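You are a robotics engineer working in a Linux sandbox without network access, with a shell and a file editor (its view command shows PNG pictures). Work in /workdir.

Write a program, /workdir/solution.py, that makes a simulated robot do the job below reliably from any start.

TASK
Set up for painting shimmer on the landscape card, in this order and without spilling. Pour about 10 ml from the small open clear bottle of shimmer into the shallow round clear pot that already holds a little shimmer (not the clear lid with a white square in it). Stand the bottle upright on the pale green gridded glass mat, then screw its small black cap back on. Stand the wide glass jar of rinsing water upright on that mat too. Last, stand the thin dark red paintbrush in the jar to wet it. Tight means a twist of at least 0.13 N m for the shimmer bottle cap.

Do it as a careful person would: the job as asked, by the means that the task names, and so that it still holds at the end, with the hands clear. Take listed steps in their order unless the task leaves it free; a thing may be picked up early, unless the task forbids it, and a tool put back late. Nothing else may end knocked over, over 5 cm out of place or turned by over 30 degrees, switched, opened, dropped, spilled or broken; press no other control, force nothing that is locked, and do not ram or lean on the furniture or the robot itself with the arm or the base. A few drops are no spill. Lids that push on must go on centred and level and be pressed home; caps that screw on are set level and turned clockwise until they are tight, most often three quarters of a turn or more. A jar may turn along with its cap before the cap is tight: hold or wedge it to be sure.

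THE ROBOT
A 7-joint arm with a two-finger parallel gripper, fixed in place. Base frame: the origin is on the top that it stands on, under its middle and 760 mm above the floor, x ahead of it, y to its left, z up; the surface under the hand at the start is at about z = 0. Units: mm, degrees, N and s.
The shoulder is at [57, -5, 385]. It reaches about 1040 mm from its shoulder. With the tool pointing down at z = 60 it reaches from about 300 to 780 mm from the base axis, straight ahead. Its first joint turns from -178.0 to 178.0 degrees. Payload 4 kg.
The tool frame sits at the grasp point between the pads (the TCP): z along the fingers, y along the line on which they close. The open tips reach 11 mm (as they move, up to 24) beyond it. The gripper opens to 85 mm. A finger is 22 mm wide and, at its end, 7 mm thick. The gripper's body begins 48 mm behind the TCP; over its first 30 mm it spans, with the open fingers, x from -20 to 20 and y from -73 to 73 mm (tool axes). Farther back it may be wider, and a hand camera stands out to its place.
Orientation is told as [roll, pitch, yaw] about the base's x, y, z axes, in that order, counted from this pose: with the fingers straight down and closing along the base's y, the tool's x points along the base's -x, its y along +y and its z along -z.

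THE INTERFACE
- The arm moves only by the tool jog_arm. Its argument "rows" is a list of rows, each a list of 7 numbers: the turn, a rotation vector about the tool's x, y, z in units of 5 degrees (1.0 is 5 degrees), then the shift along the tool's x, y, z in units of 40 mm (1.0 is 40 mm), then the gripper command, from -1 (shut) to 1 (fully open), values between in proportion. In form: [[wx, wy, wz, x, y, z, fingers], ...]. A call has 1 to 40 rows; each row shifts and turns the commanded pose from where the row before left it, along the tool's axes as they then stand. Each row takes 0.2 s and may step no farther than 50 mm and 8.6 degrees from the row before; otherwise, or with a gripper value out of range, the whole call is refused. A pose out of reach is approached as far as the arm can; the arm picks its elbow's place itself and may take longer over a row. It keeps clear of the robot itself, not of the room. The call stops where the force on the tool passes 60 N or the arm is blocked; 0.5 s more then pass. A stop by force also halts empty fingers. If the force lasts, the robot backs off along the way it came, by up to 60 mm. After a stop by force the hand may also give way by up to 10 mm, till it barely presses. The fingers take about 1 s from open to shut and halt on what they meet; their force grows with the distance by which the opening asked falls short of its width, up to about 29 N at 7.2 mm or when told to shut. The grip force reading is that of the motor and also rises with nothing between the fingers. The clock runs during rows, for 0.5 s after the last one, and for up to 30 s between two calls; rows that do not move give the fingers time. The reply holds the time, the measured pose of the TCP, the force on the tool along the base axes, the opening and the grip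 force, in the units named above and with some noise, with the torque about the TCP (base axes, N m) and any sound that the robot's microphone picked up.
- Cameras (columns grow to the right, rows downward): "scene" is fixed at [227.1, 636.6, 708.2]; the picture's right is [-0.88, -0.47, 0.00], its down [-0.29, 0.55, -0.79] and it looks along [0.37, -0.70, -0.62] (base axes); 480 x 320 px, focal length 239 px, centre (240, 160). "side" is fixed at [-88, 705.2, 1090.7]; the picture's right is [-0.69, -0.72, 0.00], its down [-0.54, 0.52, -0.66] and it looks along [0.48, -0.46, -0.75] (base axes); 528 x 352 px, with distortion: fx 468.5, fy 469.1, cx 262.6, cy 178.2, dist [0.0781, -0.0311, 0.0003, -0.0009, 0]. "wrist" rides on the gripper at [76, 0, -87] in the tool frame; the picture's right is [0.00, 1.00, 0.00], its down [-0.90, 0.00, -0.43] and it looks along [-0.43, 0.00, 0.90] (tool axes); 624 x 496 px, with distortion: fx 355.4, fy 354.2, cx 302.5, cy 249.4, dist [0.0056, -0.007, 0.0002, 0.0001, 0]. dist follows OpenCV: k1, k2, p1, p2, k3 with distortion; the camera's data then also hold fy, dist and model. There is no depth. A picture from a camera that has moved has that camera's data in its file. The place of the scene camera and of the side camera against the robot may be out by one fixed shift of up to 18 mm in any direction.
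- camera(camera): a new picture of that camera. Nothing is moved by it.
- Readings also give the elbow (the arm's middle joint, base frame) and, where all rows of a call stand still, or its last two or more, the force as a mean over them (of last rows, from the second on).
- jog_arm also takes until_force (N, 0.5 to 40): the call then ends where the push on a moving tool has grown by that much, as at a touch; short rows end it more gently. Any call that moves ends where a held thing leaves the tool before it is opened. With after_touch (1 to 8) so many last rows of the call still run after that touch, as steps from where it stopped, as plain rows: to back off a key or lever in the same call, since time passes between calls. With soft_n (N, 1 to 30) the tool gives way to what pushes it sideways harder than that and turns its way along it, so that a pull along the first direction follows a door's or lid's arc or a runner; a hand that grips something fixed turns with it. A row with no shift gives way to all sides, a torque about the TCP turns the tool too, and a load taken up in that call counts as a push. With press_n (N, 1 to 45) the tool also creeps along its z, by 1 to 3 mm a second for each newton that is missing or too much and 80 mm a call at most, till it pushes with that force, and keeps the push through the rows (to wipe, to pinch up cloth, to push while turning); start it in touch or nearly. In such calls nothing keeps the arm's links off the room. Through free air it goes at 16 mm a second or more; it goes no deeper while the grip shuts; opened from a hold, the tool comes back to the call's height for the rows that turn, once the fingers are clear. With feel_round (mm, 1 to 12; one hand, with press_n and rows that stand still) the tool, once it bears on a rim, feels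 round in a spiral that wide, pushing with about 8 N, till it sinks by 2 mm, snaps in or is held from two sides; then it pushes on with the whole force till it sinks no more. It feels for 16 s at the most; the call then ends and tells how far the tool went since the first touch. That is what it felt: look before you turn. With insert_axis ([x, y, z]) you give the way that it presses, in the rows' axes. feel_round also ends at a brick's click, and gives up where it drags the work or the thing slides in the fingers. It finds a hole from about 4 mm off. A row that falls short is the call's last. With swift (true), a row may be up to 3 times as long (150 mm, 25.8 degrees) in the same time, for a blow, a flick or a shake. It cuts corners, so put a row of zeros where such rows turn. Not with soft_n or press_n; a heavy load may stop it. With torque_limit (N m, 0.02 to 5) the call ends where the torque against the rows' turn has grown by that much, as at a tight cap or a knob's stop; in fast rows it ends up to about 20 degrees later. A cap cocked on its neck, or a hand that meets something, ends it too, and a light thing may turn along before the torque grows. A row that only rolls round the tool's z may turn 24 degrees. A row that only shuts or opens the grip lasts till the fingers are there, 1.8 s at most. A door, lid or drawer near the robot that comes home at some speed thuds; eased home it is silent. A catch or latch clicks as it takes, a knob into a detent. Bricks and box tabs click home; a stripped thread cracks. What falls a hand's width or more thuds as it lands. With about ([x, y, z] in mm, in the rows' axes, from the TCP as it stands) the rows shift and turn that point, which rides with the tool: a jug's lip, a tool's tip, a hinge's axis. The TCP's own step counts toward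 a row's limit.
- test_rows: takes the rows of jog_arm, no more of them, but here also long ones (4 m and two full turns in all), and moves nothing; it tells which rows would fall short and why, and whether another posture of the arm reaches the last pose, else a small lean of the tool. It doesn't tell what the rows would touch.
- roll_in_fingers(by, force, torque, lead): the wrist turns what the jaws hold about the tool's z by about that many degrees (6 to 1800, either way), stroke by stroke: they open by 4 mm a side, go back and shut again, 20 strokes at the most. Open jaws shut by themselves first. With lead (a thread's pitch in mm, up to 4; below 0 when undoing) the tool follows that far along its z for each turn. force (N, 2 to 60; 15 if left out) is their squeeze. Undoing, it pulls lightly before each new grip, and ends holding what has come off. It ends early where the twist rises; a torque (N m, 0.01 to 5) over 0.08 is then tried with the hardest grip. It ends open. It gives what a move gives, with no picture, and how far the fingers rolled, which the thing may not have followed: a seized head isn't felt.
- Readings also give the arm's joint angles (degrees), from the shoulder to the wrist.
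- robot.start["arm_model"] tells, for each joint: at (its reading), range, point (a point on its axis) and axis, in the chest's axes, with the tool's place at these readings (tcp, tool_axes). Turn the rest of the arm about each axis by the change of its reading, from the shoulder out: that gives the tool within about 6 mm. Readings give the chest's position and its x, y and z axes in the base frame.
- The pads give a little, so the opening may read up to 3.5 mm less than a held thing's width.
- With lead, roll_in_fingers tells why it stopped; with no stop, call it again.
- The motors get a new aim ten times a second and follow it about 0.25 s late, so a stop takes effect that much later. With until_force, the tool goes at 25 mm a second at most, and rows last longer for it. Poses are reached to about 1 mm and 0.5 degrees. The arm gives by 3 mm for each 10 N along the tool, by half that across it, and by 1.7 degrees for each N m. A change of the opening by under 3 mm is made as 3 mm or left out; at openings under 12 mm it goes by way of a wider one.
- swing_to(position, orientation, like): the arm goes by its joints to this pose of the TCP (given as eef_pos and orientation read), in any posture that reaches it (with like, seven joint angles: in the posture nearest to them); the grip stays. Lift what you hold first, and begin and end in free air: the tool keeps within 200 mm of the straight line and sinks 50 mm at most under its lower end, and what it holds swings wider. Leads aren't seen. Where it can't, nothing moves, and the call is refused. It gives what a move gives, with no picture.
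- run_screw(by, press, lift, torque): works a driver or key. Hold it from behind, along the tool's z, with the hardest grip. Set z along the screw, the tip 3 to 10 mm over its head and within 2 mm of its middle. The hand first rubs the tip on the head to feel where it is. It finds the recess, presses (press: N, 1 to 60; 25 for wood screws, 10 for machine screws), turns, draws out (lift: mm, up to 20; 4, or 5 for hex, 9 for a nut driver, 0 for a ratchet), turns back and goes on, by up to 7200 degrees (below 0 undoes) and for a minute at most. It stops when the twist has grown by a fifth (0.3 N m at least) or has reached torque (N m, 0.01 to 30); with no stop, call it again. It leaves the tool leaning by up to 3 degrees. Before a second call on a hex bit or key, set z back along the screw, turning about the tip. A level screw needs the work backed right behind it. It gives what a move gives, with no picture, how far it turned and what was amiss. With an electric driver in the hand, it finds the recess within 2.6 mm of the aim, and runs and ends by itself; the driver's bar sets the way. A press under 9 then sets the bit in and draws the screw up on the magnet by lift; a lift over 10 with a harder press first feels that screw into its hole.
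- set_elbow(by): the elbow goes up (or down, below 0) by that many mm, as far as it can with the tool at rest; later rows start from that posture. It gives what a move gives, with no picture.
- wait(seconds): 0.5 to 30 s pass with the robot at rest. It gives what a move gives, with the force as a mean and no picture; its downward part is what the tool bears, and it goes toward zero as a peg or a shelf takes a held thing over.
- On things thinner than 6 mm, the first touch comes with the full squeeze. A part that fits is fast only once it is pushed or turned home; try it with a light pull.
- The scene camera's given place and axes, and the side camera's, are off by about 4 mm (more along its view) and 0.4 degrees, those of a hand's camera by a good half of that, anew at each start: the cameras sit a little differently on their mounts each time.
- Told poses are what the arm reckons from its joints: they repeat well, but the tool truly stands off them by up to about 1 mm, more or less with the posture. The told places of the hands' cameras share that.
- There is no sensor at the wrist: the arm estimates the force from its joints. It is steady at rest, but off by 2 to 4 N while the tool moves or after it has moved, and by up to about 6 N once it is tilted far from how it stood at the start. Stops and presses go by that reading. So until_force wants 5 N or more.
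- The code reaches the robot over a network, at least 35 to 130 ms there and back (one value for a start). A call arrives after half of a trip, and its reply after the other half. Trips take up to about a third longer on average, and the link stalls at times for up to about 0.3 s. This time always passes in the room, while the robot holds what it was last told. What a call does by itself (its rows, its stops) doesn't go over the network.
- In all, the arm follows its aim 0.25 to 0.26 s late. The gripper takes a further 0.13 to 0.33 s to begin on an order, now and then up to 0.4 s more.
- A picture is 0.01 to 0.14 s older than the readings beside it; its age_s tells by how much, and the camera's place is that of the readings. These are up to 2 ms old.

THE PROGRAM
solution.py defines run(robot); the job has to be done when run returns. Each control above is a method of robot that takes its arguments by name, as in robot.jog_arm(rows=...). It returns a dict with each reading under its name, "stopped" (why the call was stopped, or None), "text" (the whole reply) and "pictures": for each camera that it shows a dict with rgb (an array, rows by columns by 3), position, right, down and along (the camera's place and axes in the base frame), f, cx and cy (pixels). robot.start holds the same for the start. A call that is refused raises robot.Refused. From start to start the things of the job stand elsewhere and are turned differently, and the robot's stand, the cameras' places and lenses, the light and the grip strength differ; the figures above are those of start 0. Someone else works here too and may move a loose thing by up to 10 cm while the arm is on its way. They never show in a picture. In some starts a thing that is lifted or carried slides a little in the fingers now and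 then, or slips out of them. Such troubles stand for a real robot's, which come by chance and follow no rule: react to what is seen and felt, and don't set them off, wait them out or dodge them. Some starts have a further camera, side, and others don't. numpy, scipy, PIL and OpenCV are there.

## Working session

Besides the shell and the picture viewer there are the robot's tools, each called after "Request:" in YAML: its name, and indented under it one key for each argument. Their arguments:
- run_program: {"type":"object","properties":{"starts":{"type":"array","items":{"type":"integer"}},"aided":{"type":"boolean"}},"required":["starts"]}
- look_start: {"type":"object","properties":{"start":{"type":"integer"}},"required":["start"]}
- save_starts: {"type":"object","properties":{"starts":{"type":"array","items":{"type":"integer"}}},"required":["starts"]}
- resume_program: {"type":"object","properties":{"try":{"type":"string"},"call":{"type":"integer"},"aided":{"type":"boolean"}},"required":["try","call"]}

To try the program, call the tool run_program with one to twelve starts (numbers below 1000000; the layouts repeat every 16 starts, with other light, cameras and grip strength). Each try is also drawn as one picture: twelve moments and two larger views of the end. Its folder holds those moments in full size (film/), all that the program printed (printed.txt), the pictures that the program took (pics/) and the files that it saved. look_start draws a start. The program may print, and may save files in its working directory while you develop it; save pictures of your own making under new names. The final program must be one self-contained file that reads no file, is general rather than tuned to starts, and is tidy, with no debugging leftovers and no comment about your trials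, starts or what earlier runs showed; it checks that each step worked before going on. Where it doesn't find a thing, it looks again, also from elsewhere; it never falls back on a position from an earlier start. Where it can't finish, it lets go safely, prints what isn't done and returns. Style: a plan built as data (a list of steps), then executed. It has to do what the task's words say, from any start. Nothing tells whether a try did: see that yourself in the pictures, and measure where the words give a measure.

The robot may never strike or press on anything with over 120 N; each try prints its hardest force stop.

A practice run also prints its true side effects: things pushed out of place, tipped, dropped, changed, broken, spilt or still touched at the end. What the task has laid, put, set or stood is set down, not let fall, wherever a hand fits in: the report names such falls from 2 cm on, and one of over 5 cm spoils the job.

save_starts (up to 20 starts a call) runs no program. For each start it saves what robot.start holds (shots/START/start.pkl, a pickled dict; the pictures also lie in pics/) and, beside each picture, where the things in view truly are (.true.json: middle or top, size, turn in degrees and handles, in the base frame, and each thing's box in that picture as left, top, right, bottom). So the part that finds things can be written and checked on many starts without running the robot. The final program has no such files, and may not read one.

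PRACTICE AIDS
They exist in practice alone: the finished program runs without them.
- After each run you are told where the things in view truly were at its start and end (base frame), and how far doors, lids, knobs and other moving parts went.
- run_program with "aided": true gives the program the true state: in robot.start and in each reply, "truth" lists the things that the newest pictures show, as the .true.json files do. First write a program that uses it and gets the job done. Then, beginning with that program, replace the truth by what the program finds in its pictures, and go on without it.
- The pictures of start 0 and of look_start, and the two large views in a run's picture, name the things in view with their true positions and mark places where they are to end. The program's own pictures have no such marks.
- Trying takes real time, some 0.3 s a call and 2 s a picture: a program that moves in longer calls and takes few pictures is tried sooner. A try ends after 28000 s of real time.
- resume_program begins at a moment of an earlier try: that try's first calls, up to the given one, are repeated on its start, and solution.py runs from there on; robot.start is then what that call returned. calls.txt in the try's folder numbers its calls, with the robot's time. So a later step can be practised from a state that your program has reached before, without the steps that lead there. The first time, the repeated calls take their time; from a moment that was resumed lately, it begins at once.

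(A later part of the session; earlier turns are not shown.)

View /workdir/tmp/scene0.png

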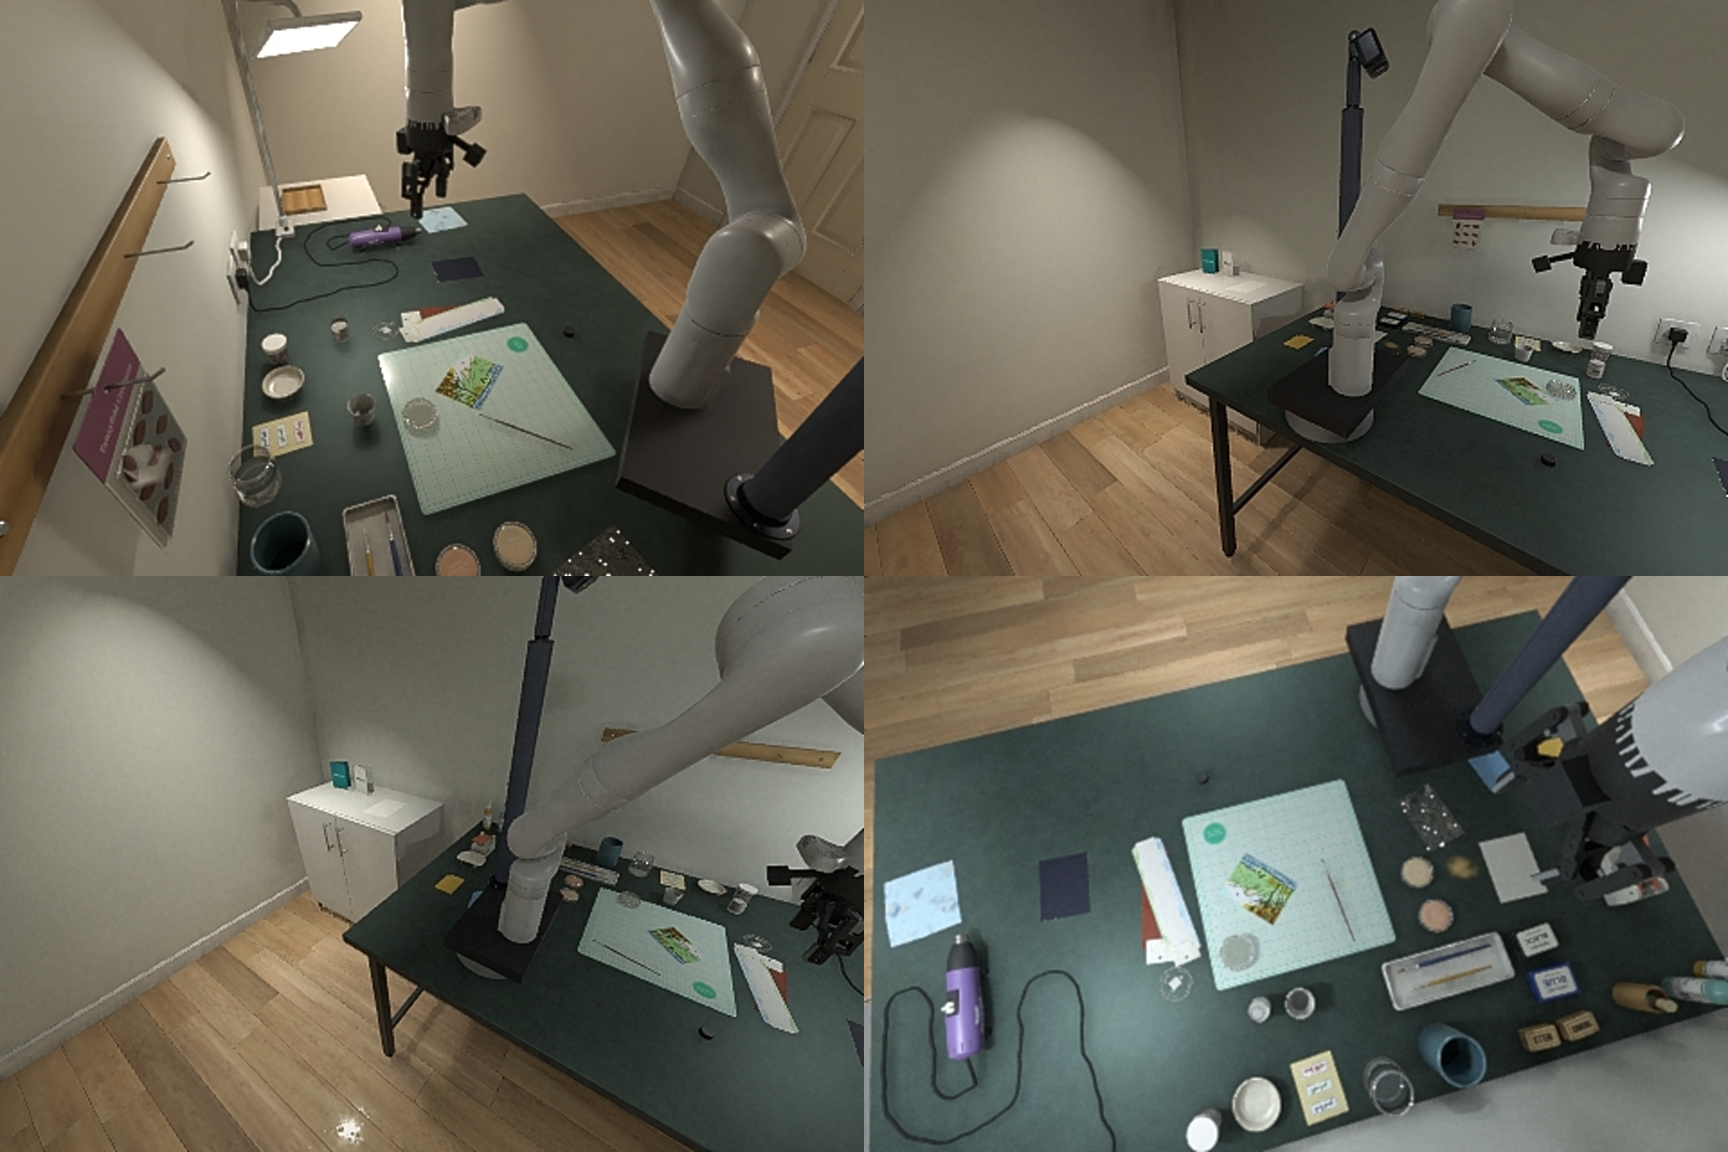

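View /workdir/tmp/wrist0.png

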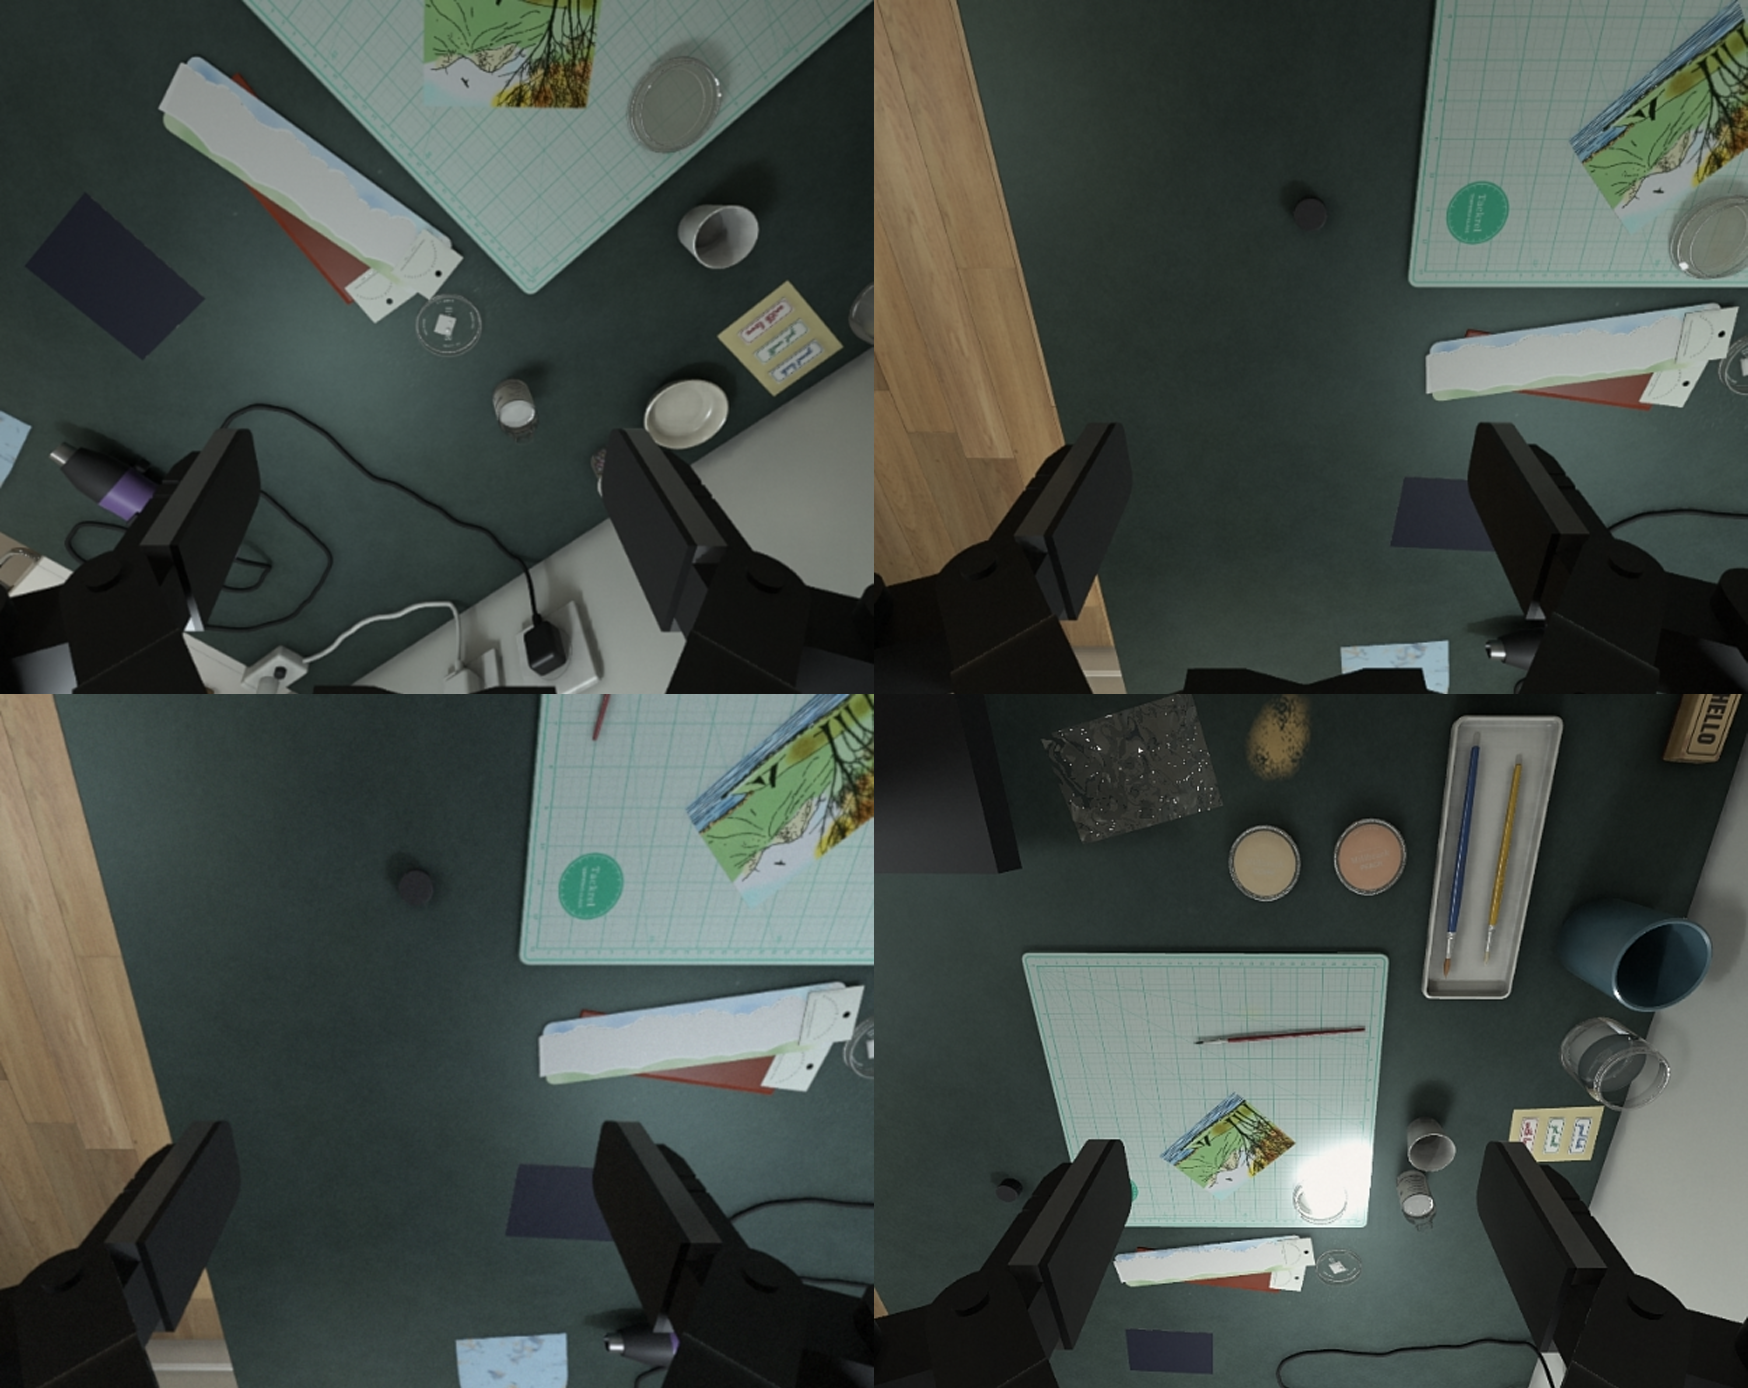

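```bash
cd /workdir; python3 -c "
import json,glob,pickle
for s in range(16):
    T={}
    for f in glob.glob(f'shots/{s}/pics/*.true.json'):
        for t in json.load(open(f))['things']:
            T.setdefault(t['name'],dict(t,cams=[]))
            if 'box' in t: T[t['name']]['cams'].append(f.split('_')[-1][:2])
    d=pickle.load(open(f'shots/{s}/start.pkl','rb'))
    print('---',s,d['eef_pos'],d['joint angles'],d['chest position'],list(d['pictures']), d['pictures']['scene']['position'])
    for n,t in sorted(T.items()):
        if any(w in n for w in ('shimmer','jar','fine','mat','cup')) or 'size' not in t: print('  ',n,t.get('centre'),t.get('yaw'),t['cams'], {k:v for k,v in t.items() if k not in ('name','centre','size','yaw','tilt','foot_top_z','cams','box')})
"
```

```text
--- 0 [543.2, 16.6, 350.4] [-28.3, 35.8, -52.7, 81.4, 28.5, 76.7, 154.4] [-0.1, 0.1, 384.7] ['scene', 'wrist', 'side'] [227.1 636.6 708.2]
   clear shimmer pot [464.0, 205.0, 15.0] 30.0 ['wr', 'si', 'sc'] {}
   fine red paintbrush [279.0, 144.0, 7.0] 4.0 ['si', 'sc'] {}
   glass craft mat [370.0, 111.0, 3.0] -45.0 ['wr', 'si', 'sc'] {}
   rinsing jar [632.0, 446.0, 37.0] -133.0 ['wr', 'si', 'sc'] {}
   shimmer bottle [727.0, 102.0, 37.0] 4.0 ['wr', 'si', 'sc'] {}
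   white mixing cup [559.0, 255.0, 20.0] -45.0 ['wr', 'si', 'sc'] {}
--- 1 [454.2, 119.6, 313.5] [-18.0, 27.8, -50.4, 99.6, 23.6, 63.8, 140.2] [0.2, -0.1, 384.7] ['scene', 'wrist', 'side'] [ 388.9 -635.3  554.5]
   clear shimmer pot [468.0, 452.0, 15.0] 110.0 ['wr', 'si', 'sc'] {}
   fine red paintbrush [211.0, 419.0, 7.0] 65.0 ['si'] {}
   glass craft mat [333.0, 390.0, 3.0] 0.0 ['wr', 'si', 'sc'] {}
   rinsing jar [285.0, 735.0, 37.0] 109.0 ['si', 'sc'] {}
   shimmer bottle [549.0, 626.0, 37.0] -102.0 ['si', 'sc'] {}
   shimmer bottle cap [450.0, 130.0, 7.0] 0.0 ['wr', 'si', 'sc'] {}
--- 2 [518.4, 33.8, 310.0] [-31.5, 38.9, -60.6, 90.6, 35.2, 71.6, 144.9] [0.0, 0.1, 384.8] ['scene', 'wrist', 'side'] [ 211.1 -636.7  709.3]
   clear shimmer pot [299.0, 437.0, 15.0] 49.0 ['si', 'sc'] {}
   fine red paintbrush [318.0, 165.0, 7.0] 170.0 ['wr', 'si', 'sc'] {}
   glass craft mat [383.0, 290.0, 3.0] 0.0 ['wr', 'si', 'sc'] {}
   rinsing jar [307.0, 658.0, 37.0] 72.0 ['si', 'sc'] {}
   shimmer bottle [594.0, 583.0, 37.0] 79.0 ['si', 'sc'] {}
   shimmer bottle cap [500.0, 30.0, 7.0] 0.0 ['wr', 'si', 'sc'] {}
--- 3 [155.9, 432.4, 389.7] [74.7, 19.5, -3.6, 85.7, 1.3, 74.9, 101.5] [0.0, 0.0, 384.7] ['scene', 'wrist', 'side'] [398.8 495.6 701.4]
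   clear shimmer pot [508.0, 458.0, 15.0] 103.0 ['wr', 'si', 'sc'] {}
   empty cellophane sleeve [51.0, 292.0, 1.0] None ['wr', 'si', 'sc'] {'corners': [[76.0, 365.0, 2.0], [-6.0, 345.0, 2.0], [26.0, 219.0, 0.0], [108.0, 239.0, 1.0]], 'top_z': 2.0, 'own_corners': [[26.0, 219.0, 0.0], [108.0, 239.0, 1.0], [76.0, 365.0, 2.0], [-6.0, 345.0, 2.0]], 'lies_open': 1.0}
   fine red paintbrush [292.0, 410.0, 7.0] -85.0 ['wr', 'si', 'sc'] {}
   glass craft mat [383.0, 340.0, 3.0] 0.0 ['wr', 'si', 'sc'] {}
   rinsing jar [306.0, 740.0, 37.0] 71.0 ['wr', 'si', 'sc'] {}
   shimmer bottle [489.0, 568.0, 37.0] 20.0 ['wr', 'si', 'sc'] {}
--- 4 [541.3, 47.0, 378.6] [-24.6, 34.6, -53.5, 77.8, 27.5, 81.0, 151.8] [0.1, 0.0, 385.0] ['scene', 'wrist', 'side'] [ 61.3 497.2 704.8]
   bead jar [675.0, 230.0, 23.0] -90.0 ['wr', 'si'] {}
   bead jar lid [675.0, 230.0, 44.0] -90.0 ['wr', 'si', 'sc'] {}
   clamp lamp cord [687.0, -131.0, 14.0] None ['wr', 'si', 'sc'] {'corners': [[726.0, -48.0, 45.0], [719.0, -47.0, 11.0], [654.0, -270.0, 8.0], [654.0, -270.0, 8.0]], 'top_z': 80.0}
   clear shimmer pot [379.0, 509.0, 15.0] -153.0 ['si', 'sc'] {}
   fine red paintbrush [317.0, 598.0, 7.0] 176.0 ['si', 'sc'] {}
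   glass craft mat [290.0, 467.0, 3.0] -90.0 ['wr', 'si', 'sc'] {}
   purple heat tool cord [491.0, -127.0, 6.0] None ['wr', 'si', 'sc'] {'corners': [[728.0, 65.0, 37.0], [368.0, 20.0, 3.0], [316.0, -301.0, 3.0], [522.0, -313.0, 3.0]], 'top_z': 80.0}
   rinsing jar [574.0, 527.0, 37.0] -142.0 ['si', 'sc'] {}
   shimmer bottle [578.0, 170.0, 37.0] 7.0 ['wr', 'si', 'sc'] {}
--- 5 [42.7, 457.7, 370.4] [88.9, 22.3, -4.6, 85.2, 1.9, 72.6, 86.3] [-0.1, -0.1, 384.9] ['scene', 'wrist', 'side'] [218.1 645.4 701.5]
   clear shimmer pot [190.0, 441.0, 15.0] -158.0 ['wr', 'si', 'sc'] {}
   empty cellophane sleeve [-49.0, 342.0, 1.0] None ['wr', 'si', 'sc'] {'corners': [[-24.0, 415.0, 2.0], [-106.0, 395.0, 2.0], [-74.0, 269.0, 0.0], [8.0, 289.0, 1.0]], 'top_z': 2.0, 'own_corners': [[-74.0, 269.0, 0.0], [8.0, 289.0, 1.0], [-24.0, 415.0, 2.0], [-106.0, 395.0, 2.0]], 'lies_open': 1.0}
   fine red paintbrush [235.0, 261.0, 7.0] -147.0 ['wr', 'si', 'sc'] {}
   glass craft mat [283.0, 390.0, 3.0] 0.0 ['wr', 'si', 'sc'] {}
   rinsing jar [209.0, 777.0, 37.0] -61.0 ['wr', 'si', 'sc'] {}
   shimmer bottle [619.0, 683.0, 37.0] -116.0 ['wr', 'si', 'sc'] {}
--- 6 [448.5, 101.5, 395.3] [-33.5, 32.9, -78.3, 91.2, 32.5, 82.6, 132.7] [-0.1, -0.0, 384.5] ['scene', 'wrist', 'side'] [ 61.6 647.  704.9]
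   clear shimmer pot [125.0, 370.0, 15.0] 118.0 ['si', 'sc'] {}
   fine red paintbrush [277.0, 243.0, 7.0] -22.0 ['wr', 'si', 'sc'] {}
   glass craft mat [233.0, 340.0, 3.0] 0.0 ['wr', 'si', 'sc'] {}
   rinsing jar [151.0, 718.0, 37.0] 82.0 ['si', 'sc'] {}
   shimmer bottle [501.0, 650.0, 37.0] -39.0 ['si', 'sc'] {}
   shimmer bottle cap [350.0, 80.0, 7.0] 0.0 ['wr', 'si', 'sc'] {}
--- 7 [260.5, 368.9, 393.6] [57.9, 16.4, -4.5, 89.5, 1.3, 74.2, 117.3] [0.0, 0.0, 384.7] ['scene', 'wrist', 'side'] [ 391.2 -636.5  709.5]
   clear shimmer pot [520.0, 266.0, 15.0] -47.0 ['wr', 'si', 'sc'] {}
   empty cellophane sleeve [51.0, 342.0, 1.0] None ['wr', 'si'] {'corners': [[76.0, 415.0, 2.0], [-6.0, 395.0, 2.0], [26.0, 269.0, 0.0], [108.0, 289.0, 1.0]], 'top_z': 2.0, 'own_corners': [[26.0, 269.0, 0.0], [108.0, 289.0, 1.0], [76.0, 415.0, 2.0], [-6.0, 395.0, 2.0]], 'lies_open': 1.0}
   fine red paintbrush [310.0, 337.0, 7.0] -83.0 ['wr', 'si'] {}
   glass craft mat [383.0, 390.0, 3.0] 0.0 ['wr', 'si', 'sc'] {}
   rinsing jar [293.0, 769.0, 37.0] -80.0 ['wr', 'si', 'sc'] {}
   shimmer bottle [298.0, 684.0, 37.0] 168.0 ['wr', 'si', 'sc'] {}
--- 8 [197.1, 415.8, 370.3] [67.5, 19.6, -5.6, 89.4, 2.0, 71.0, 106.6] [0.1, -0.1, 384.8] ['scene', 'wrist', 'side'] [ 229.9 -634.7  553.7]
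   clear shimmer pot [193.0, 440.0, 15.0] -108.0 ['wr', 'si', 'sc'] {}
   fine red paintbrush [252.0, 176.0, 7.0] -143.0 ['wr', 'si', 'sc'] {}
   glass craft mat [283.0, 290.0, 3.0] 0.0 ['wr', 'si', 'sc'] {}
   rinsing jar [223.0, 561.0, 37.0] 84.0 ['wr', 'si', 'sc'] {}
   shimmer bottle [520.0, 579.0, 37.0] 93.0 ['wr', 'si', 'sc'] {}
   white mixing cup [315.0, 525.0, 20.0] 0.0 ['wr', 'si', 'sc'] {}
--- 9 [194.9, 474.0, 366.7] [76.9, 26.7, 4.7, 79.0, -2.2, 74.3, 107.9] [-0.1, 0.3, 384.8] ['scene', 'wrist', 'side'] [ 392.  -634.1  552.8]
   clear shimmer pot [520.0, 210.0, 15.0] -48.0 ['si', 'sc'] {}
   fine red paintbrush [295.0, 243.0, 7.0] 47.0 ['wr', 'si', 'sc'] {}
   glass craft mat [383.0, 290.0, 3.0] 0.0 ['wr', 'si', 'sc'] {}
   rinsing jar [337.0, 646.0, 37.0] 95.0 ['wr', 'si', 'sc'] {}
   shimmer bottle [342.0, 511.0, 37.0] 94.0 ['wr', 'si', 'sc'] {}
   white mixing cup [415.0, 525.0, 20.0] 0.0 ['wr', 'si', 'sc'] {}
--- 10 [543.5, 11.7, 328.0] [-32.9, 41.3, -62.2, 83.8, 36.4, 76.8, 148.6] [-0.0, 0.1, 384.8] ['scene', 'wrist', 'side'] [ 409.4 -638.6  547.6]
   clear shimmer pot [432.0, 184.0, 15.0] 109.0 ['wr', 'si', 'sc'] {}
   fine red paintbrush [290.0, 159.0, 7.0] 18.0 ['si', 'sc'] {}
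   glass craft mat [333.0, 290.0, 3.0] 0.0 ['wr', 'si', 'sc'] {}
   rinsing jar [270.0, 643.0, 37.0] -34.0 ['si', 'sc'] {}
   shimmer bottle [678.0, 511.0, 37.0] 167.0 ['si', 'sc'] {}
   shimmer bottle cap [450.0, 30.0, 7.0] 0.0 ['wr', 'si', 'sc'] {}
--- 11 [216.0, 362.2, 325.3] [62.4, 16.8, -5.2, 102.5, 1.7, 60.8, 111.7] [-0.1, 0.1, 384.9] ['scene', 'wrist', 'side'] [ 393.  -484.4  711.1]
   clear shimmer pot [143.0, 409.0, 15.0] 157.0 ['wr', 'si', 'sc'] {}
   fine red paintbrush [226.0, 191.0, 7.0] 148.0 ['wr', 'si', 'sc'] {}
   glass craft mat [283.0, 290.0, 3.0] 0.0 ['wr', 'si', 'sc'] {}
   rinsing jar [214.0, 607.0, 37.0] -158.0 ['wr', 'si', 'sc'] {}
   shimmer bottle [475.0, 560.0, 37.0] 8.0 ['wr', 'si', 'sc'] {}
   white mixing cup [315.0, 525.0, 20.0] 0.0 ['wr', 'si', 'sc'] {}
--- 12 [339.0, 402.3, 340.3] [51.4, 27.8, -5.9, 82.4, 2.9, 69.9, 122.4] [-0.1, -0.1, 384.8] ['scene', 'wrist', 'side'] [ 55.1 640.5 544.2]
   clear shimmer pot [466.0, 473.0, 15.0] 53.0 ['wr', 'si', 'sc'] {}
   fine red paintbrush [384.0, 230.0, 7.0] 10.0 ['wr', 'si', 'sc'] {}
   glass craft mat [333.0, 390.0, 3.0] 0.0 ['wr', 'si', 'sc'] {}
   rinsing jar [261.0, 733.0, 37.0] 116.0 ['wr', 'si', 'sc'] {}
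   shimmer bottle [429.0, 623.0, 37.0] 34.0 ['wr', 'si', 'sc'] {}
   shimmer bottle cap [450.0, 130.0, 7.0] 0.0 ['wr', 'si'] {}
   white mixing cup [365.0, 625.0, 20.0] 0.0 ['wr', 'si', 'sc'] {}
--- 13 [541.4, 48.0, 293.2] [-27.2, 42.3, -58.4, 87.5, 37.3, 71.3, 143.2] [-0.2, 0.2, 384.8] ['scene', 'wrist', 'side'] [ 218.3 -634.5  548.7]
   clear shimmer pot [511.0, 258.0, 15.0] -168.0 ['wr', 'si', 'sc'] {}
   fine red paintbrush [486.0, 172.0, 7.0] -176.0 ['wr', 'si', 'sc'] {}
   glass craft mat [383.0, 340.0, 3.0] 0.0 ['wr', 'si', 'sc'] {}
   rinsing jar [297.0, 700.0, 37.0] -174.0 ['si', 'sc'] {}
   shimmer bottle [351.0, 575.0, 37.0] 0.0 ['si', 'sc'] {}
   shimmer bottle cap [500.0, 80.0, 7.0] 0.0 ['wr', 'si', 'sc'] {}
--- 14 [538.2, 73.1, 315.1] [-23.0, 39.3, -55.5, 85.2, 33.1, 72.9, 143.7] [0.1, -0.1, 384.9] ['scene', 'wrist', 'side'] [ 226.4 -485.   549.7]
   clear shimmer pot [524.0, 395.0, 15.0] 10.0 ['wr', 'si', 'sc'] {}
   fine red paintbrush [294.0, 207.0, 7.0] -105.0 ['si', 'sc'] {}
   glass craft mat [383.0, 290.0, 3.0] 0.0 ['wr', 'si', 'sc'] {}
   rinsing jar [296.0, 540.0, 37.0] 88.0 ['si', 'sc'] {}
   shimmer bottle [734.0, 473.0, 37.0] 56.0 ['wr', 'si', 'sc'] {}
   shimmer bottle cap [500.0, 30.0, 7.0] 0.0 ['wr', 'si', 'sc'] {}
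--- 15 [29.7, 469.0, 322.3] [88.6, 26.3, -7.3, 88.5, 3.4, 65.4, 83.3] [-0.1, -0.1, 384.8] ['scene', 'wrist', 'side'] [ 55.9 645.1 702.4]
   clear shimmer pot [550.0, 260.0, 15.0] -97.0 ['wr', 'si', 'sc'] {}
   empty cellophane sleeve [101.0, 342.0, 1.0] None ['wr', 'si', 'sc'] {'corners': [[126.0, 415.0, 2.0], [44.0, 395.0, 2.0], [76.0, 269.0, 0.0], [158.0, 289.0, 1.0]], 'top_z': 2.0, 'own_corners': [[76.0, 269.0, 0.0], [158.0, 289.0, 1.0], [126.0, 415.0, 2.0], [44.0, 395.0, 2.0]], 'lies_open': 1.0}
   fine red paintbrush [366.0, 339.0, 7.0] 172.0 ['wr', 'si', 'sc'] {}
   glass craft mat [433.0, 390.0, 3.0] 0.0 ['wr', 'si', 'sc'] {}
   punch lever [-210.0, 540.0, 71.0] None ['si', 'sc'] {'handles': [[-210.0, 509.0, 84.0]], 'moves': 'turns', 'axis': [1.0, 0.0, 0.0], 'pivot': [-210.0, 597.0, 59.0], 'now': -0.0, 'shut_open': [0.0, 16.0]}
   rinsing jar [355.0, 741.0, 37.0] -5.0 ['si', 'sc'] {}
   shimmer bottle [557.0, 630.0, 37.0] 43.0 ['wr', 'si', 'sc'] {}
```

```bash
cd /workdir; cat > truthlib.py <<'E'
import json,glob,pickle,numpy as np
def truth(s):
    T={}
    for f in glob.glob(f'/workdir/shots/{s}/pics/*.true.json'):
        for t in json.load(open(f))['things']:
            T.setdefault(t['name'],t)
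    return T
def start(s): return pickle.load(open(f'/workdir/shots/{s}/start.pkl','rb'))
E
python3 -c "
from truthlib import *
allT={}
for s in range(16):
    T=truth(s); m=T['glass craft mat']; a=np.radians(m['yaw']); R=np.array([[np.cos(a),-np.sin(a)],[np.sin(a),np.cos(a)]])
    f=lambda p:(R.T@(np.array(p[:2])-m['centre'][:2])).round().astype(int).tolist()
    print(s,'base',f([0,0]),m['yaw'],*[ (n.split()[-1],f(T[n]['centre']),int(np.hypot(*T[n]['centre'][:2]))) for n in ['shimmer bottle','rinsing jar','clear shimmer pot','fine red paintbrush']], T['fine red paintbrush']['yaw']-m['yaw'])
    for n,t in T.items():
        if 'centre' in t: allT.setdefault(n,[]).append((f(t['centre']),t.get('size'),t.get('foot_top_z')))
for n,v in allT.items():
    if n not in ['shimmer bottle','rinsing jar','clear shimmer pot','fine red paintbrush']: print(n,len(v),{tuple(x[0]) for x in v},v[0][1:])
"
```

```text
0 base [-183, -340] -45.0 ('bottle', [259, 246], 734) ('jar', [-52, 422], 773) ('pot', [0, 133], 507) ('paintbrush', [-88, -41], 313) 49.0
1 base [-333, -390] 0.0 ('bottle', [216, 236], 832) ('jar', [-48, 345], 788) ('pot', [135, 62], 650) ('paintbrush', [-122, 29], 469) 65.0
2 base [-383, -290] 0.0 ('bottle', [211, 293], 832) ('jar', [-76, 368], 726) ('pot', [-84, 147], 529) ('paintbrush', [-65, -125], 358) 170.0
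3 base [-383, -340] 0.0 ('bottle', [106, 228], 749) ('jar', [-77, 400], 800) ('pot', [125, 118], 683) ('paintbrush', [-91, 70], 503) -85.0
4 base [467, -290] -90.0 ('bottle', [297, 288], 602) ('jar', [-60, 284], 779) ('pot', [-42, 89], 634) ('paintbrush', [-131, 27], 676) 266.0
5 base [-283, -390] 0.0 ('bottle', [336, 293], 921) ('jar', [-74, 387], 804) ('pot', [-93, 51], 480) ('paintbrush', [-48, -129], 351) -147.0
6 base [-233, -340] 0.0 ('bottle', [268, 310], 820) ('jar', [-82, 378], 733) ('pot', [-108, 30], 390) ('paintbrush', [44, -97], 368) -22.0
7 base [-383, -390] 0.0 ('bottle', [-85, 294], 746) ('jar', [-90, 379], 822) ('pot', [137, -124], 584) ('paintbrush', [-73, -53], 457) -83.0
8 base [-283, -290] 0.0 ('bottle', [237, 289], 778) ('jar', [-60, 271], 603) ('pot', [-90, 150], 480) ('paintbrush', [-31, -114], 307) -143.0
9 base [-383, -290] 0.0 ('bottle', [-41, 221], 614) ('jar', [-46, 356], 728) ('pot', [137, -80], 560) ('paintbrush', [-88, -47], 382) 47.0
10 base [-333, -290] 0.0 ('bottle', [345, 221], 849) ('jar', [-63, 353], 697) ('pot', [99, -106], 469) ('paintbrush', [-43, -131], 330) 18.0
11 base [-283, -290] 0.0 ('bottle', [192, 270], 734) ('jar', [-69, 317], 643) ('pot', [-140, 119], 433) ('paintbrush', [-57, -99], 295) 148.0
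12 base [-333, -390] 0.0 ('bottle', [96, 233], 756) ('jar', [-72, 343], 778) ('pot', [133, 83], 663) ('paintbrush', [51, -160], 447) 10.0
13 base [-383, -340] 0.0 ('bottle', [-32, 235], 673) ('jar', [-86, 360], 760) ('pot', [128, -82], 572) ('paintbrush', [103, -168], 515) -176.0
14 base [-383, -290] 0.0 ('bottle', [351, 183], 873) ('jar', [-87, 250], 615) ('pot', [141, 105], 656) ('paintbrush', [-89, -83], 359) -105.0
15 base [-433, -390] 0.0 ('bottle', [124, 240], 840) ('jar', [-78, 351], 821) ('pot', [117, -130], 608) ('paintbrush', [-67, -51], 498) 172.0
glass craft mat 16 {(0, 0)} ([356.0, 356.0, 5.0], [0.0, 5.0])
cloud stencil pack 7 {(241, -18), (240, -18)} ([62.0, 262.0, 2.0], [2.0, 6.0])
clear pot lid 3 {(250, 145)} ([62.0, 61.0, 10.0], [0.0, 10.0])
small glaze swatch 3 {(252, 144), (253, 144)} ([18.0, 16.0, 2.0], [2.0, 4.0])
red rubber stamp strip 7 {(260, -13), (261, -13)} ([58.0, 225.0, 3.0], [0.0, 3.0])
landscape card 9 {(55, 8)} ([128.0, 98.0, 3.0], [5.0, 8.0])
white mixing cup 5 {(32, 235)} ([50.0, 49.0, 40.0], [0.0, 40.0])
shimmer bottle cap 7 {(117, -260)} ([26.0, 26.0, 14.0], [0.0, 14.0])
sealed leaf stamp pack 6 {(-223, 418)} ([110.0, 160.0, 6.0], [309.0, 470.0])
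ochre pastel lid 8 {(-260, 61)} ([63.0, 61.0, 10.0], [7.0, 17.0])
peach pastel lid 8 {(-266, 152)} ([63.0, 61.0, 10.0], [7.0, 17.0])
ochre pastel pan 8 {(-260, 61)} ([61.0, 61.0, 13.0], [0.0, 13.0])
peach pastel pan 7 {(-266, 152)} ([61.0, 61.0, 13.0], [0.0, 13.0])
blue paintbrush 6 {(-253, 233)} ([195.0, 10.0, 10.0], [2.0, 15.0])
white brush tray 5 {(-253, 255)} ([235.0, 85.0, 14.0], [0.0, 14.0])
yellow paintbrush 5 {(-253, 270)} ([170.0, 8.0, 8.0], [3.0, 13.0])
empty cellophane sleeve 4 {(-332, -48)} (None, None)
purple heat tool plug 1 {(402, 448)} ([36.0, 40.0, 43.0], [90.0, 130.0])
clamp lamp plug 1 {(517, 448)} ([36.0, 40.0, 43.0], [90.0, 130.0])
bead jar lid 1 {(237, 385)} ([49.0, 49.0, 11.0], [38.0, 49.0])
purple heat tool cord 1 {(594, 201)} (None, None)
bead jar 1 {(237, 385)} ([42.0, 42.0, 46.0], [0.0, 46.0])
clamp lamp cord 1 {(598, 397)} (None, None)
purple heat tool 1 {(617, 62)} ([215.0, 50.0, 55.0], [0.0, 56.0])
blank card 2 {(-458, 100)} ([128.0, 98.0, 0.0], [0.0, 0.0])
black ink pad lid 3 {(-433, 245)} ([78.0, 54.0, 12.0], [8.0, 20.0])
brush pot 3 {(-193, 375)} ([76.0, 76.0, 95.0], [0.0, 95.0])
navy card 3 {(437, -100)} ([128.0, 98.0, 0.0], [0.0, 0.0])
punch lever 1 {(-643, 150)} (None, None)
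black ink pad 1 {(-433, 245)} ([78.0, 54.0, 16.0], [0.0, 16.0])
```

View /workdir/tmp/side1.png

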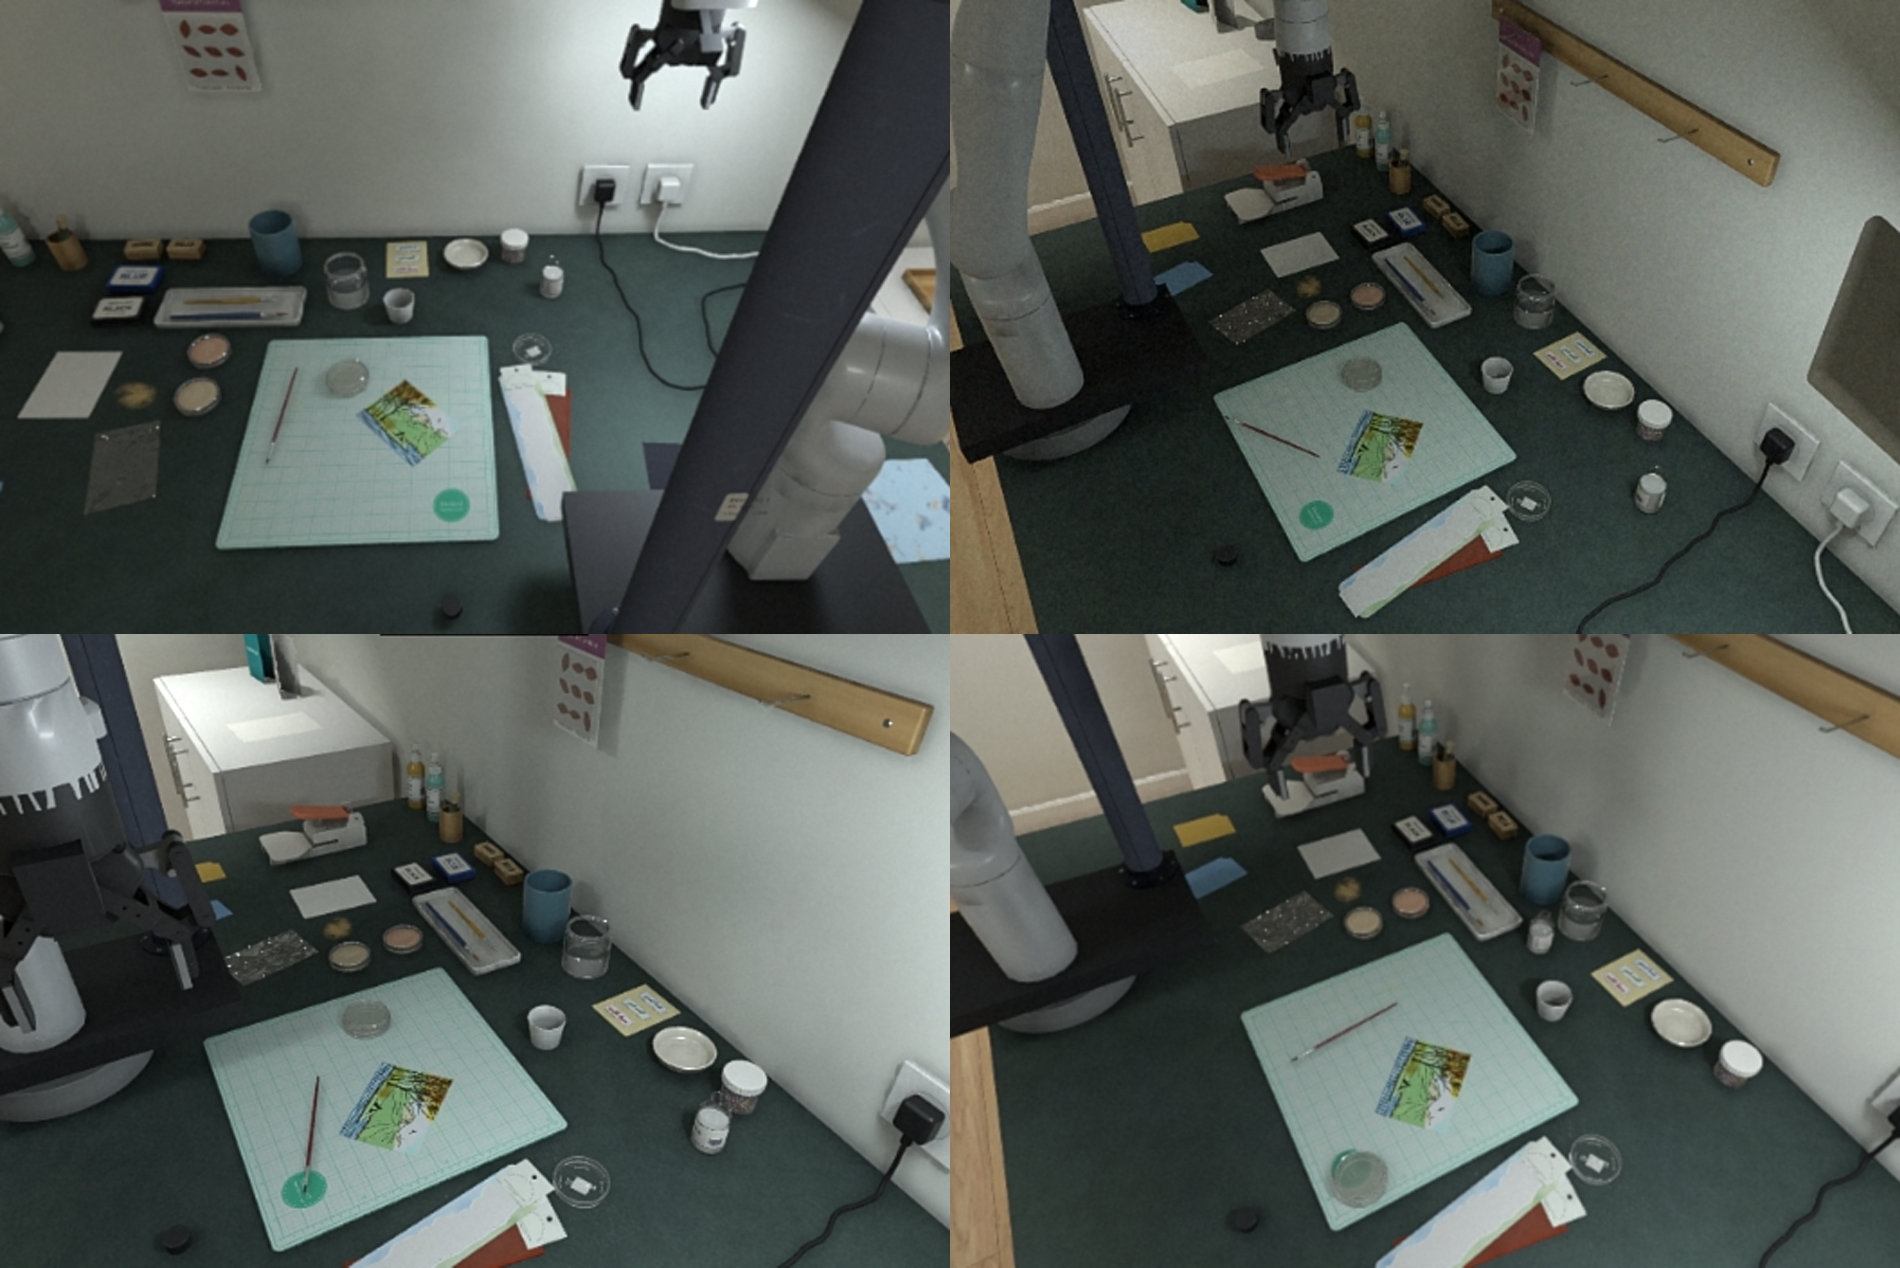

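```bash
cd /workdir; cat > lib0.py <<'E'
import numpy as np, cv2, pickle, time
from scipy.spatial.transform import Rotation as Rot
R0=np.diag([-1.,1,-1])
def rot_of(o): return Rot.from_euler('xyz',o,degrees=True).as_matrix()@R0
def rpy_of(R): return Rot.from_matrix(R@R0).as_euler('xyz',degrees=True)
def rv(v): return Rot.from_rotvec(np.radians(v)).as_matrix()
def aim(head,tilt,spin=0):
    "tool leaning outward along heading"
    return rv([0,0,head])@rv([0,-tilt,0])@R0@rv([0,0,spin])
class Arm:
    def __init__(s,robot):
        s.r=robot; s.last=robot.start; s.g=1.0; s.log=[]
        if robot.start['finger_gap']<80: s.g=-1
    @property
    def p(s): return np.array(s.last['eef_pos'],float)
    @property
    def R(s): return rot_of(s.last['orientation'])
    def call(s,name,**k):
        t=time.time()
        s.last=getattr(s.r,name)(**k)
        l=s.last
        print(name,{a:b for a,b in k.items() if a!='rows'},len(k.get('rows',[])),'t',l['time'],l['eef_pos'],l['orientation'],'F',l['wrist_force'],'M',l['moment'],'gap',l['finger_gap'],l['grip_force'],'q',l['joint angles'],l['stopped'],list(l.get('pictures',{})),'%.1fs'%(time.time()-t))
        return l
    def rows(s,path,g=None,p=None,R=None):
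        p=s.p if p is None else p; R=s.R if R is None else R; out=[]
        for q,Q in path:
            out.append([*(Rot.from_matrix(R.T@Q).as_rotvec(degrees=True)/5),*(R.T@(q-p)/40),s.g if g is None else g]); p,R=q,Q
        return [[float(x) for x in r] for r in out]
    def line(s,p,R=None,step=40,ang=8,**k):
        p=np.array(p,float); p0,Ra=s.p,s.R; R=Ra if R is None else R
        w=Rot.from_matrix(Ra.T@R).as_rotvec(degrees=True)
        n=max(1,int(np.ceil(max(np.linalg.norm(p-p0)/step,np.linalg.norm(w)/ang))))
        path=[(p0+(p-p0)*i/n,Ra@rv(w*i/n)) for i in range(1,n+1)]
        rows=s.rows(path)
        for i in range(0,n,40):
            l=s.call('jog_arm',rows=rows[i:i+40],**k)
            if l['stopped']: break
        return l
    def grip(s,gap):
        s.g=float(np.clip(gap/42.5-1,-1,1))
        return s.call('jog_arm',rows=[[0,0,0,0,0,0,s.g]])
    def pic(s,name,cam='wrist'):
        l=s.r.camera(camera=cam)
        pickle.dump(dict(pic=dict(l['pictures'][cam]),p=s.p,R=s.R,truth=l.get('truth')),open(f'{name}.pkl','wb'))
        cv2.imwrite(f'{name}.png',l['pictures'][cam]['rgb'][...,::-1])
        return l
E
cat > solution.py <<'E'
import sys,os
sys.path.insert(0,'/workdir')
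from lib0 import *
def run(robot):
    print(os.getcwd())
    a=Arm(robot)
    T={t['name']:t for t in robot.start['truth']}
    for n in T:
        if 'shimmer' in n or 'jar' in n: print(T[n])
    b=np.array(T['shimmer bottle']['centre'])
    h=np.degrees(np.arctan2(b[1],b[0]-60))
    R=aim(h,0)
    l=a.line([b[0]-100,b[1]-100,250],R); print(l['text']); print(l.keys())
    l=a.pic('a0'); print(l['text'],l.keys())
    R=aim(h,45)
    for i,d in enumerate([140,80,40]):
        a.line(np.array([b[0],b[1],50])-d*R[:,2],R); a.pic(f'b{i}')
    a.pic('s0','side');a.pic('s1','scene')
    a.line([b[0]-150,b[1]-150,250],R)
    R=aim(h,45,180)
    print(robot.test_rows(rows=[[0,0,36,0,0,0,1]]))
    a.line(a.p,aim(h,45,90));a.pic('s2','side');a.pic('s3','scene')
    a.line(a.p,R);a.pic('s4','side');a.pic('s5','scene')
    for i,d in enumerate([140,80,40]):
        a.line(np.array([b[0],b[1],45])-d*R[:,2],R); a.pic(f'c{i}')
    a.line(np.array([b[0],b[1],45]),R); a.pic('c3');a.pic('s6','side');a.pic('s7','scene')
    a.line(np.array([b[0],b[1],45])-100*R[:,2],R)
E
```

```text
(no output)
```

Request:
run_program:
  starts: [1]
  aided: true

```text
start 1: the program ran to its end; ended at 22 s after 29 calls; force stops 0; side effects: none; picture: runs/002_start1/film.png
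truly, at the start (base frame, mm): shimmer bottle middle [549.0, 626.0, 37.0], turned -102.0 degrees; clear shimmer pot middle [468.0, 452.0, 15.0], turned 110.0 degrees; glass craft mat middle [333.0, 390.0, 3.0], turned 0.0 degrees; rinsing jar middle [285.0, 735.0, 37.0], turned 109.0 degrees; fine red paintbrush middle [211.0, 419.0, 7.0], turned 65.0 degrees; shimmer bottle cap middle [450.0, 130.0, 7.0], turned 0.0 degrees; landscape card middle [388.0, 398.0, 7.0], turned -46.0 degrees; red rubber stamp strip middle [594.0, 377.0, 2.0], turned -9.0 degrees; cloud stencil pack middle [574.0, 372.0, 4.0], turned 9.0 degrees
truly, at the end (base frame, mm): shimmer bottle middle [549.0, 626.0, 37.0], turned -102.0 degrees; clear shimmer pot middle [468.0, 452.0, 15.0], turned 110.0 degrees; glass craft mat middle [333.0, 390.0, 3.0], turned 0.0 degrees; rinsing jar middle [285.0, 735.0, 37.0], turned 109.0 degrees; fine red paintbrush middle [211.0, 419.0, 7.0], turned 65.0 degrees; clear pot lid middle [583.0, 535.0, 5.0], turned -134.0 degrees; small glaze swatch middle [586.0, 534.0, 3.0], turned 28.0 degrees; white mixing cup middle [365.0, 625.0, 20.0], turned 0.0 degrees; small bead dish middle [480.0, 765.0, 12.0], turned 0.0 degrees; bead jar lid middle [570.0, 775.0, 44.0], turned 0.0 degrees; cloud stencil pack middle [574.0, 372.0, 4.0], turned 9.0 degrees; landscape card middle [388.0, 398.0, 7.0], turned -46.0 degrees; bead jar middle [570.0, 775.0, 23.0], turned 0.0 degrees; red rubber stamp strip middle [594.0, 377.0, 2.0], turned -9.0 degrees; with love foam sticker middle [370.0, 745.0, 1.0], turned 3.0 degrees; get well foam sticker middle [370.0, 775.0, 1.0], turned 3.0 degrees
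83.0, 535.0, 5.0], 'size': [62.0, 61.0, 10.0], 'yaw': -134.0, 'tilt': 180, 'foot_top_z': [0.0, 10.0]}, {'name': 'cloud stencil pack', 'centre': [574.0, 372.0, 4.0], 'size': [62.0, 262.0, 2.0], 'yaw': 9.0, 'tilt': 0, 'foot_top_z': [2.0, 6.0]}, {'name': 'small glaze swatch', 'centre': [586.0, 534.0, 3.0], 'size': [18.0, 16.0, 2.0], 'yaw': 28.0, 'tilt': 0, 'foot_top_z': [2.0, 4.0]}, {'name': 'red rubber stamp strip', 'centre': [594.0, 377.0, 2.0], 'size': [58.0, 225.0, 3.0], 'yaw': -9.0, 'tilt': 0, 'foot_top_z': [0.0, 3.0]}, {'name': 'with love foam sticker', 'centre': [370.0, 745.0, 1.0], 'size': [50.0, 18.0, 2.0], 'yaw': 3.0, 'tilt': 0, 'foot_top_z': [1.0, 2.0]}, {'name': 'small bead dish', 'centre': [480.0, 765.0, 12.0], 'size': [80.0, 78.0, 23.0], 'yaw': 0.0, 'tilt': 0, 'foot_top_z': [0.0, 23.0]}, {'name': 'get well foam sticker', 'centre': [370.0, 775.0, 1.0], 'size': [50.0, 18.0, 2.0], 'yaw': 3.0, 'tilt': 0, 'foot_top_z': [1.0, 2.0]}, {'name': 'sticker backing sheet', 'centre': [370.0, 775.0, 0.0], 'size': [75.0, 100.0, 0.0], 'yaw': 3.0, 'tilt': 0, 'foot_top_z': [0.0, 0.0]}, {'name': 'bead jar lid', 'centre': [570.0, 775.0, 44.0], 'size': [49.0, 49.0, 11.0], 'yaw': 0.0, 'tilt': 0, 'foot_top_z': [38.0, 49.0]}], 'pictures': {}}
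jog_arm {} 12 t 13.0 [400.3, 474.0, 249.5] [45.2, 0.4, -38.1] F [-0.6, 0.7, -2.9] M [-0.02, -0.37, -0.15] gap 85.1 0.0 q [10.4, 62.3, -77.7, 119.4, 120.4, 60.2, -4.6] None [] 1.2s
jog_arm {} 12 t 16.1 [400.2, 474.2, 249.7] [-0.3, 44.8, -128.2] F [0.6, 0.6, -3.6] M [0.1, -0.33, -0.09] gap 85.1 0.0 q [10.0, 78.4, -93.9, 119.1, 122.3, 79.4, -82.6] None [] 1.2s
jog_arm {} 4 t 17.5 [488.7, 547.7, 144.6] [0.2, 45.0, -127.8] F [-0.5, -1.2, -2.7] M [0.17, -0.47, -0.02] gap 85.1 0.0 q [13.2, 90.5, -84.4, 98.9, 133.9, 65.5, -71.8] None [] 0.6s
jog_arm {} 2 t 18.5 [514.1, 581.9, 100.9] [0.2, 45.0, -127.9] F [-0.2, 0.3, -2.3] M [0.02, -0.34, -0.15] gap 85.1 0.1 q [16.7, 94.3, -81.7, 88.9, 136.1, 59.3, -69.0] None [] 0.6s
jog_arm {} 1 t 19.5 [531.4, 603.1, 73.5] [0.2, 45.0, -127.9] F [0.0, -0.1, -2.6] M [0.15, -0.3, -0.1] gap 85.1 0.1 q [19.0, 97.2, -81.3, 81.6, 137.0, 55.4, -66.1] None [] 0.7s
jog_arm {} 2 t 20.5 [549.6, 626.9, 45.3] [0.1, 45.1, -127.9] F [-0.6, 0.1, -1.9] M [0.02, -0.39, -0.12] gap 85.1 0.1 q [22.2, 99.3, -80.2, 72.9, 136.5, 50.3, -63.3] None [] 0.7s
jog_arm {} 3 t 21.9 [506.1, 569.1, 115.0] [-0.1, 45.1, -128.0] F [0.8, 0.1, -3.0] M [0.12, -0.24, -0.1] gap 85.1 0.0 q [15.0, 93.6, -82.9, 92.7, 135.9, 61.4, -69.7] None [] 0.8s
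```

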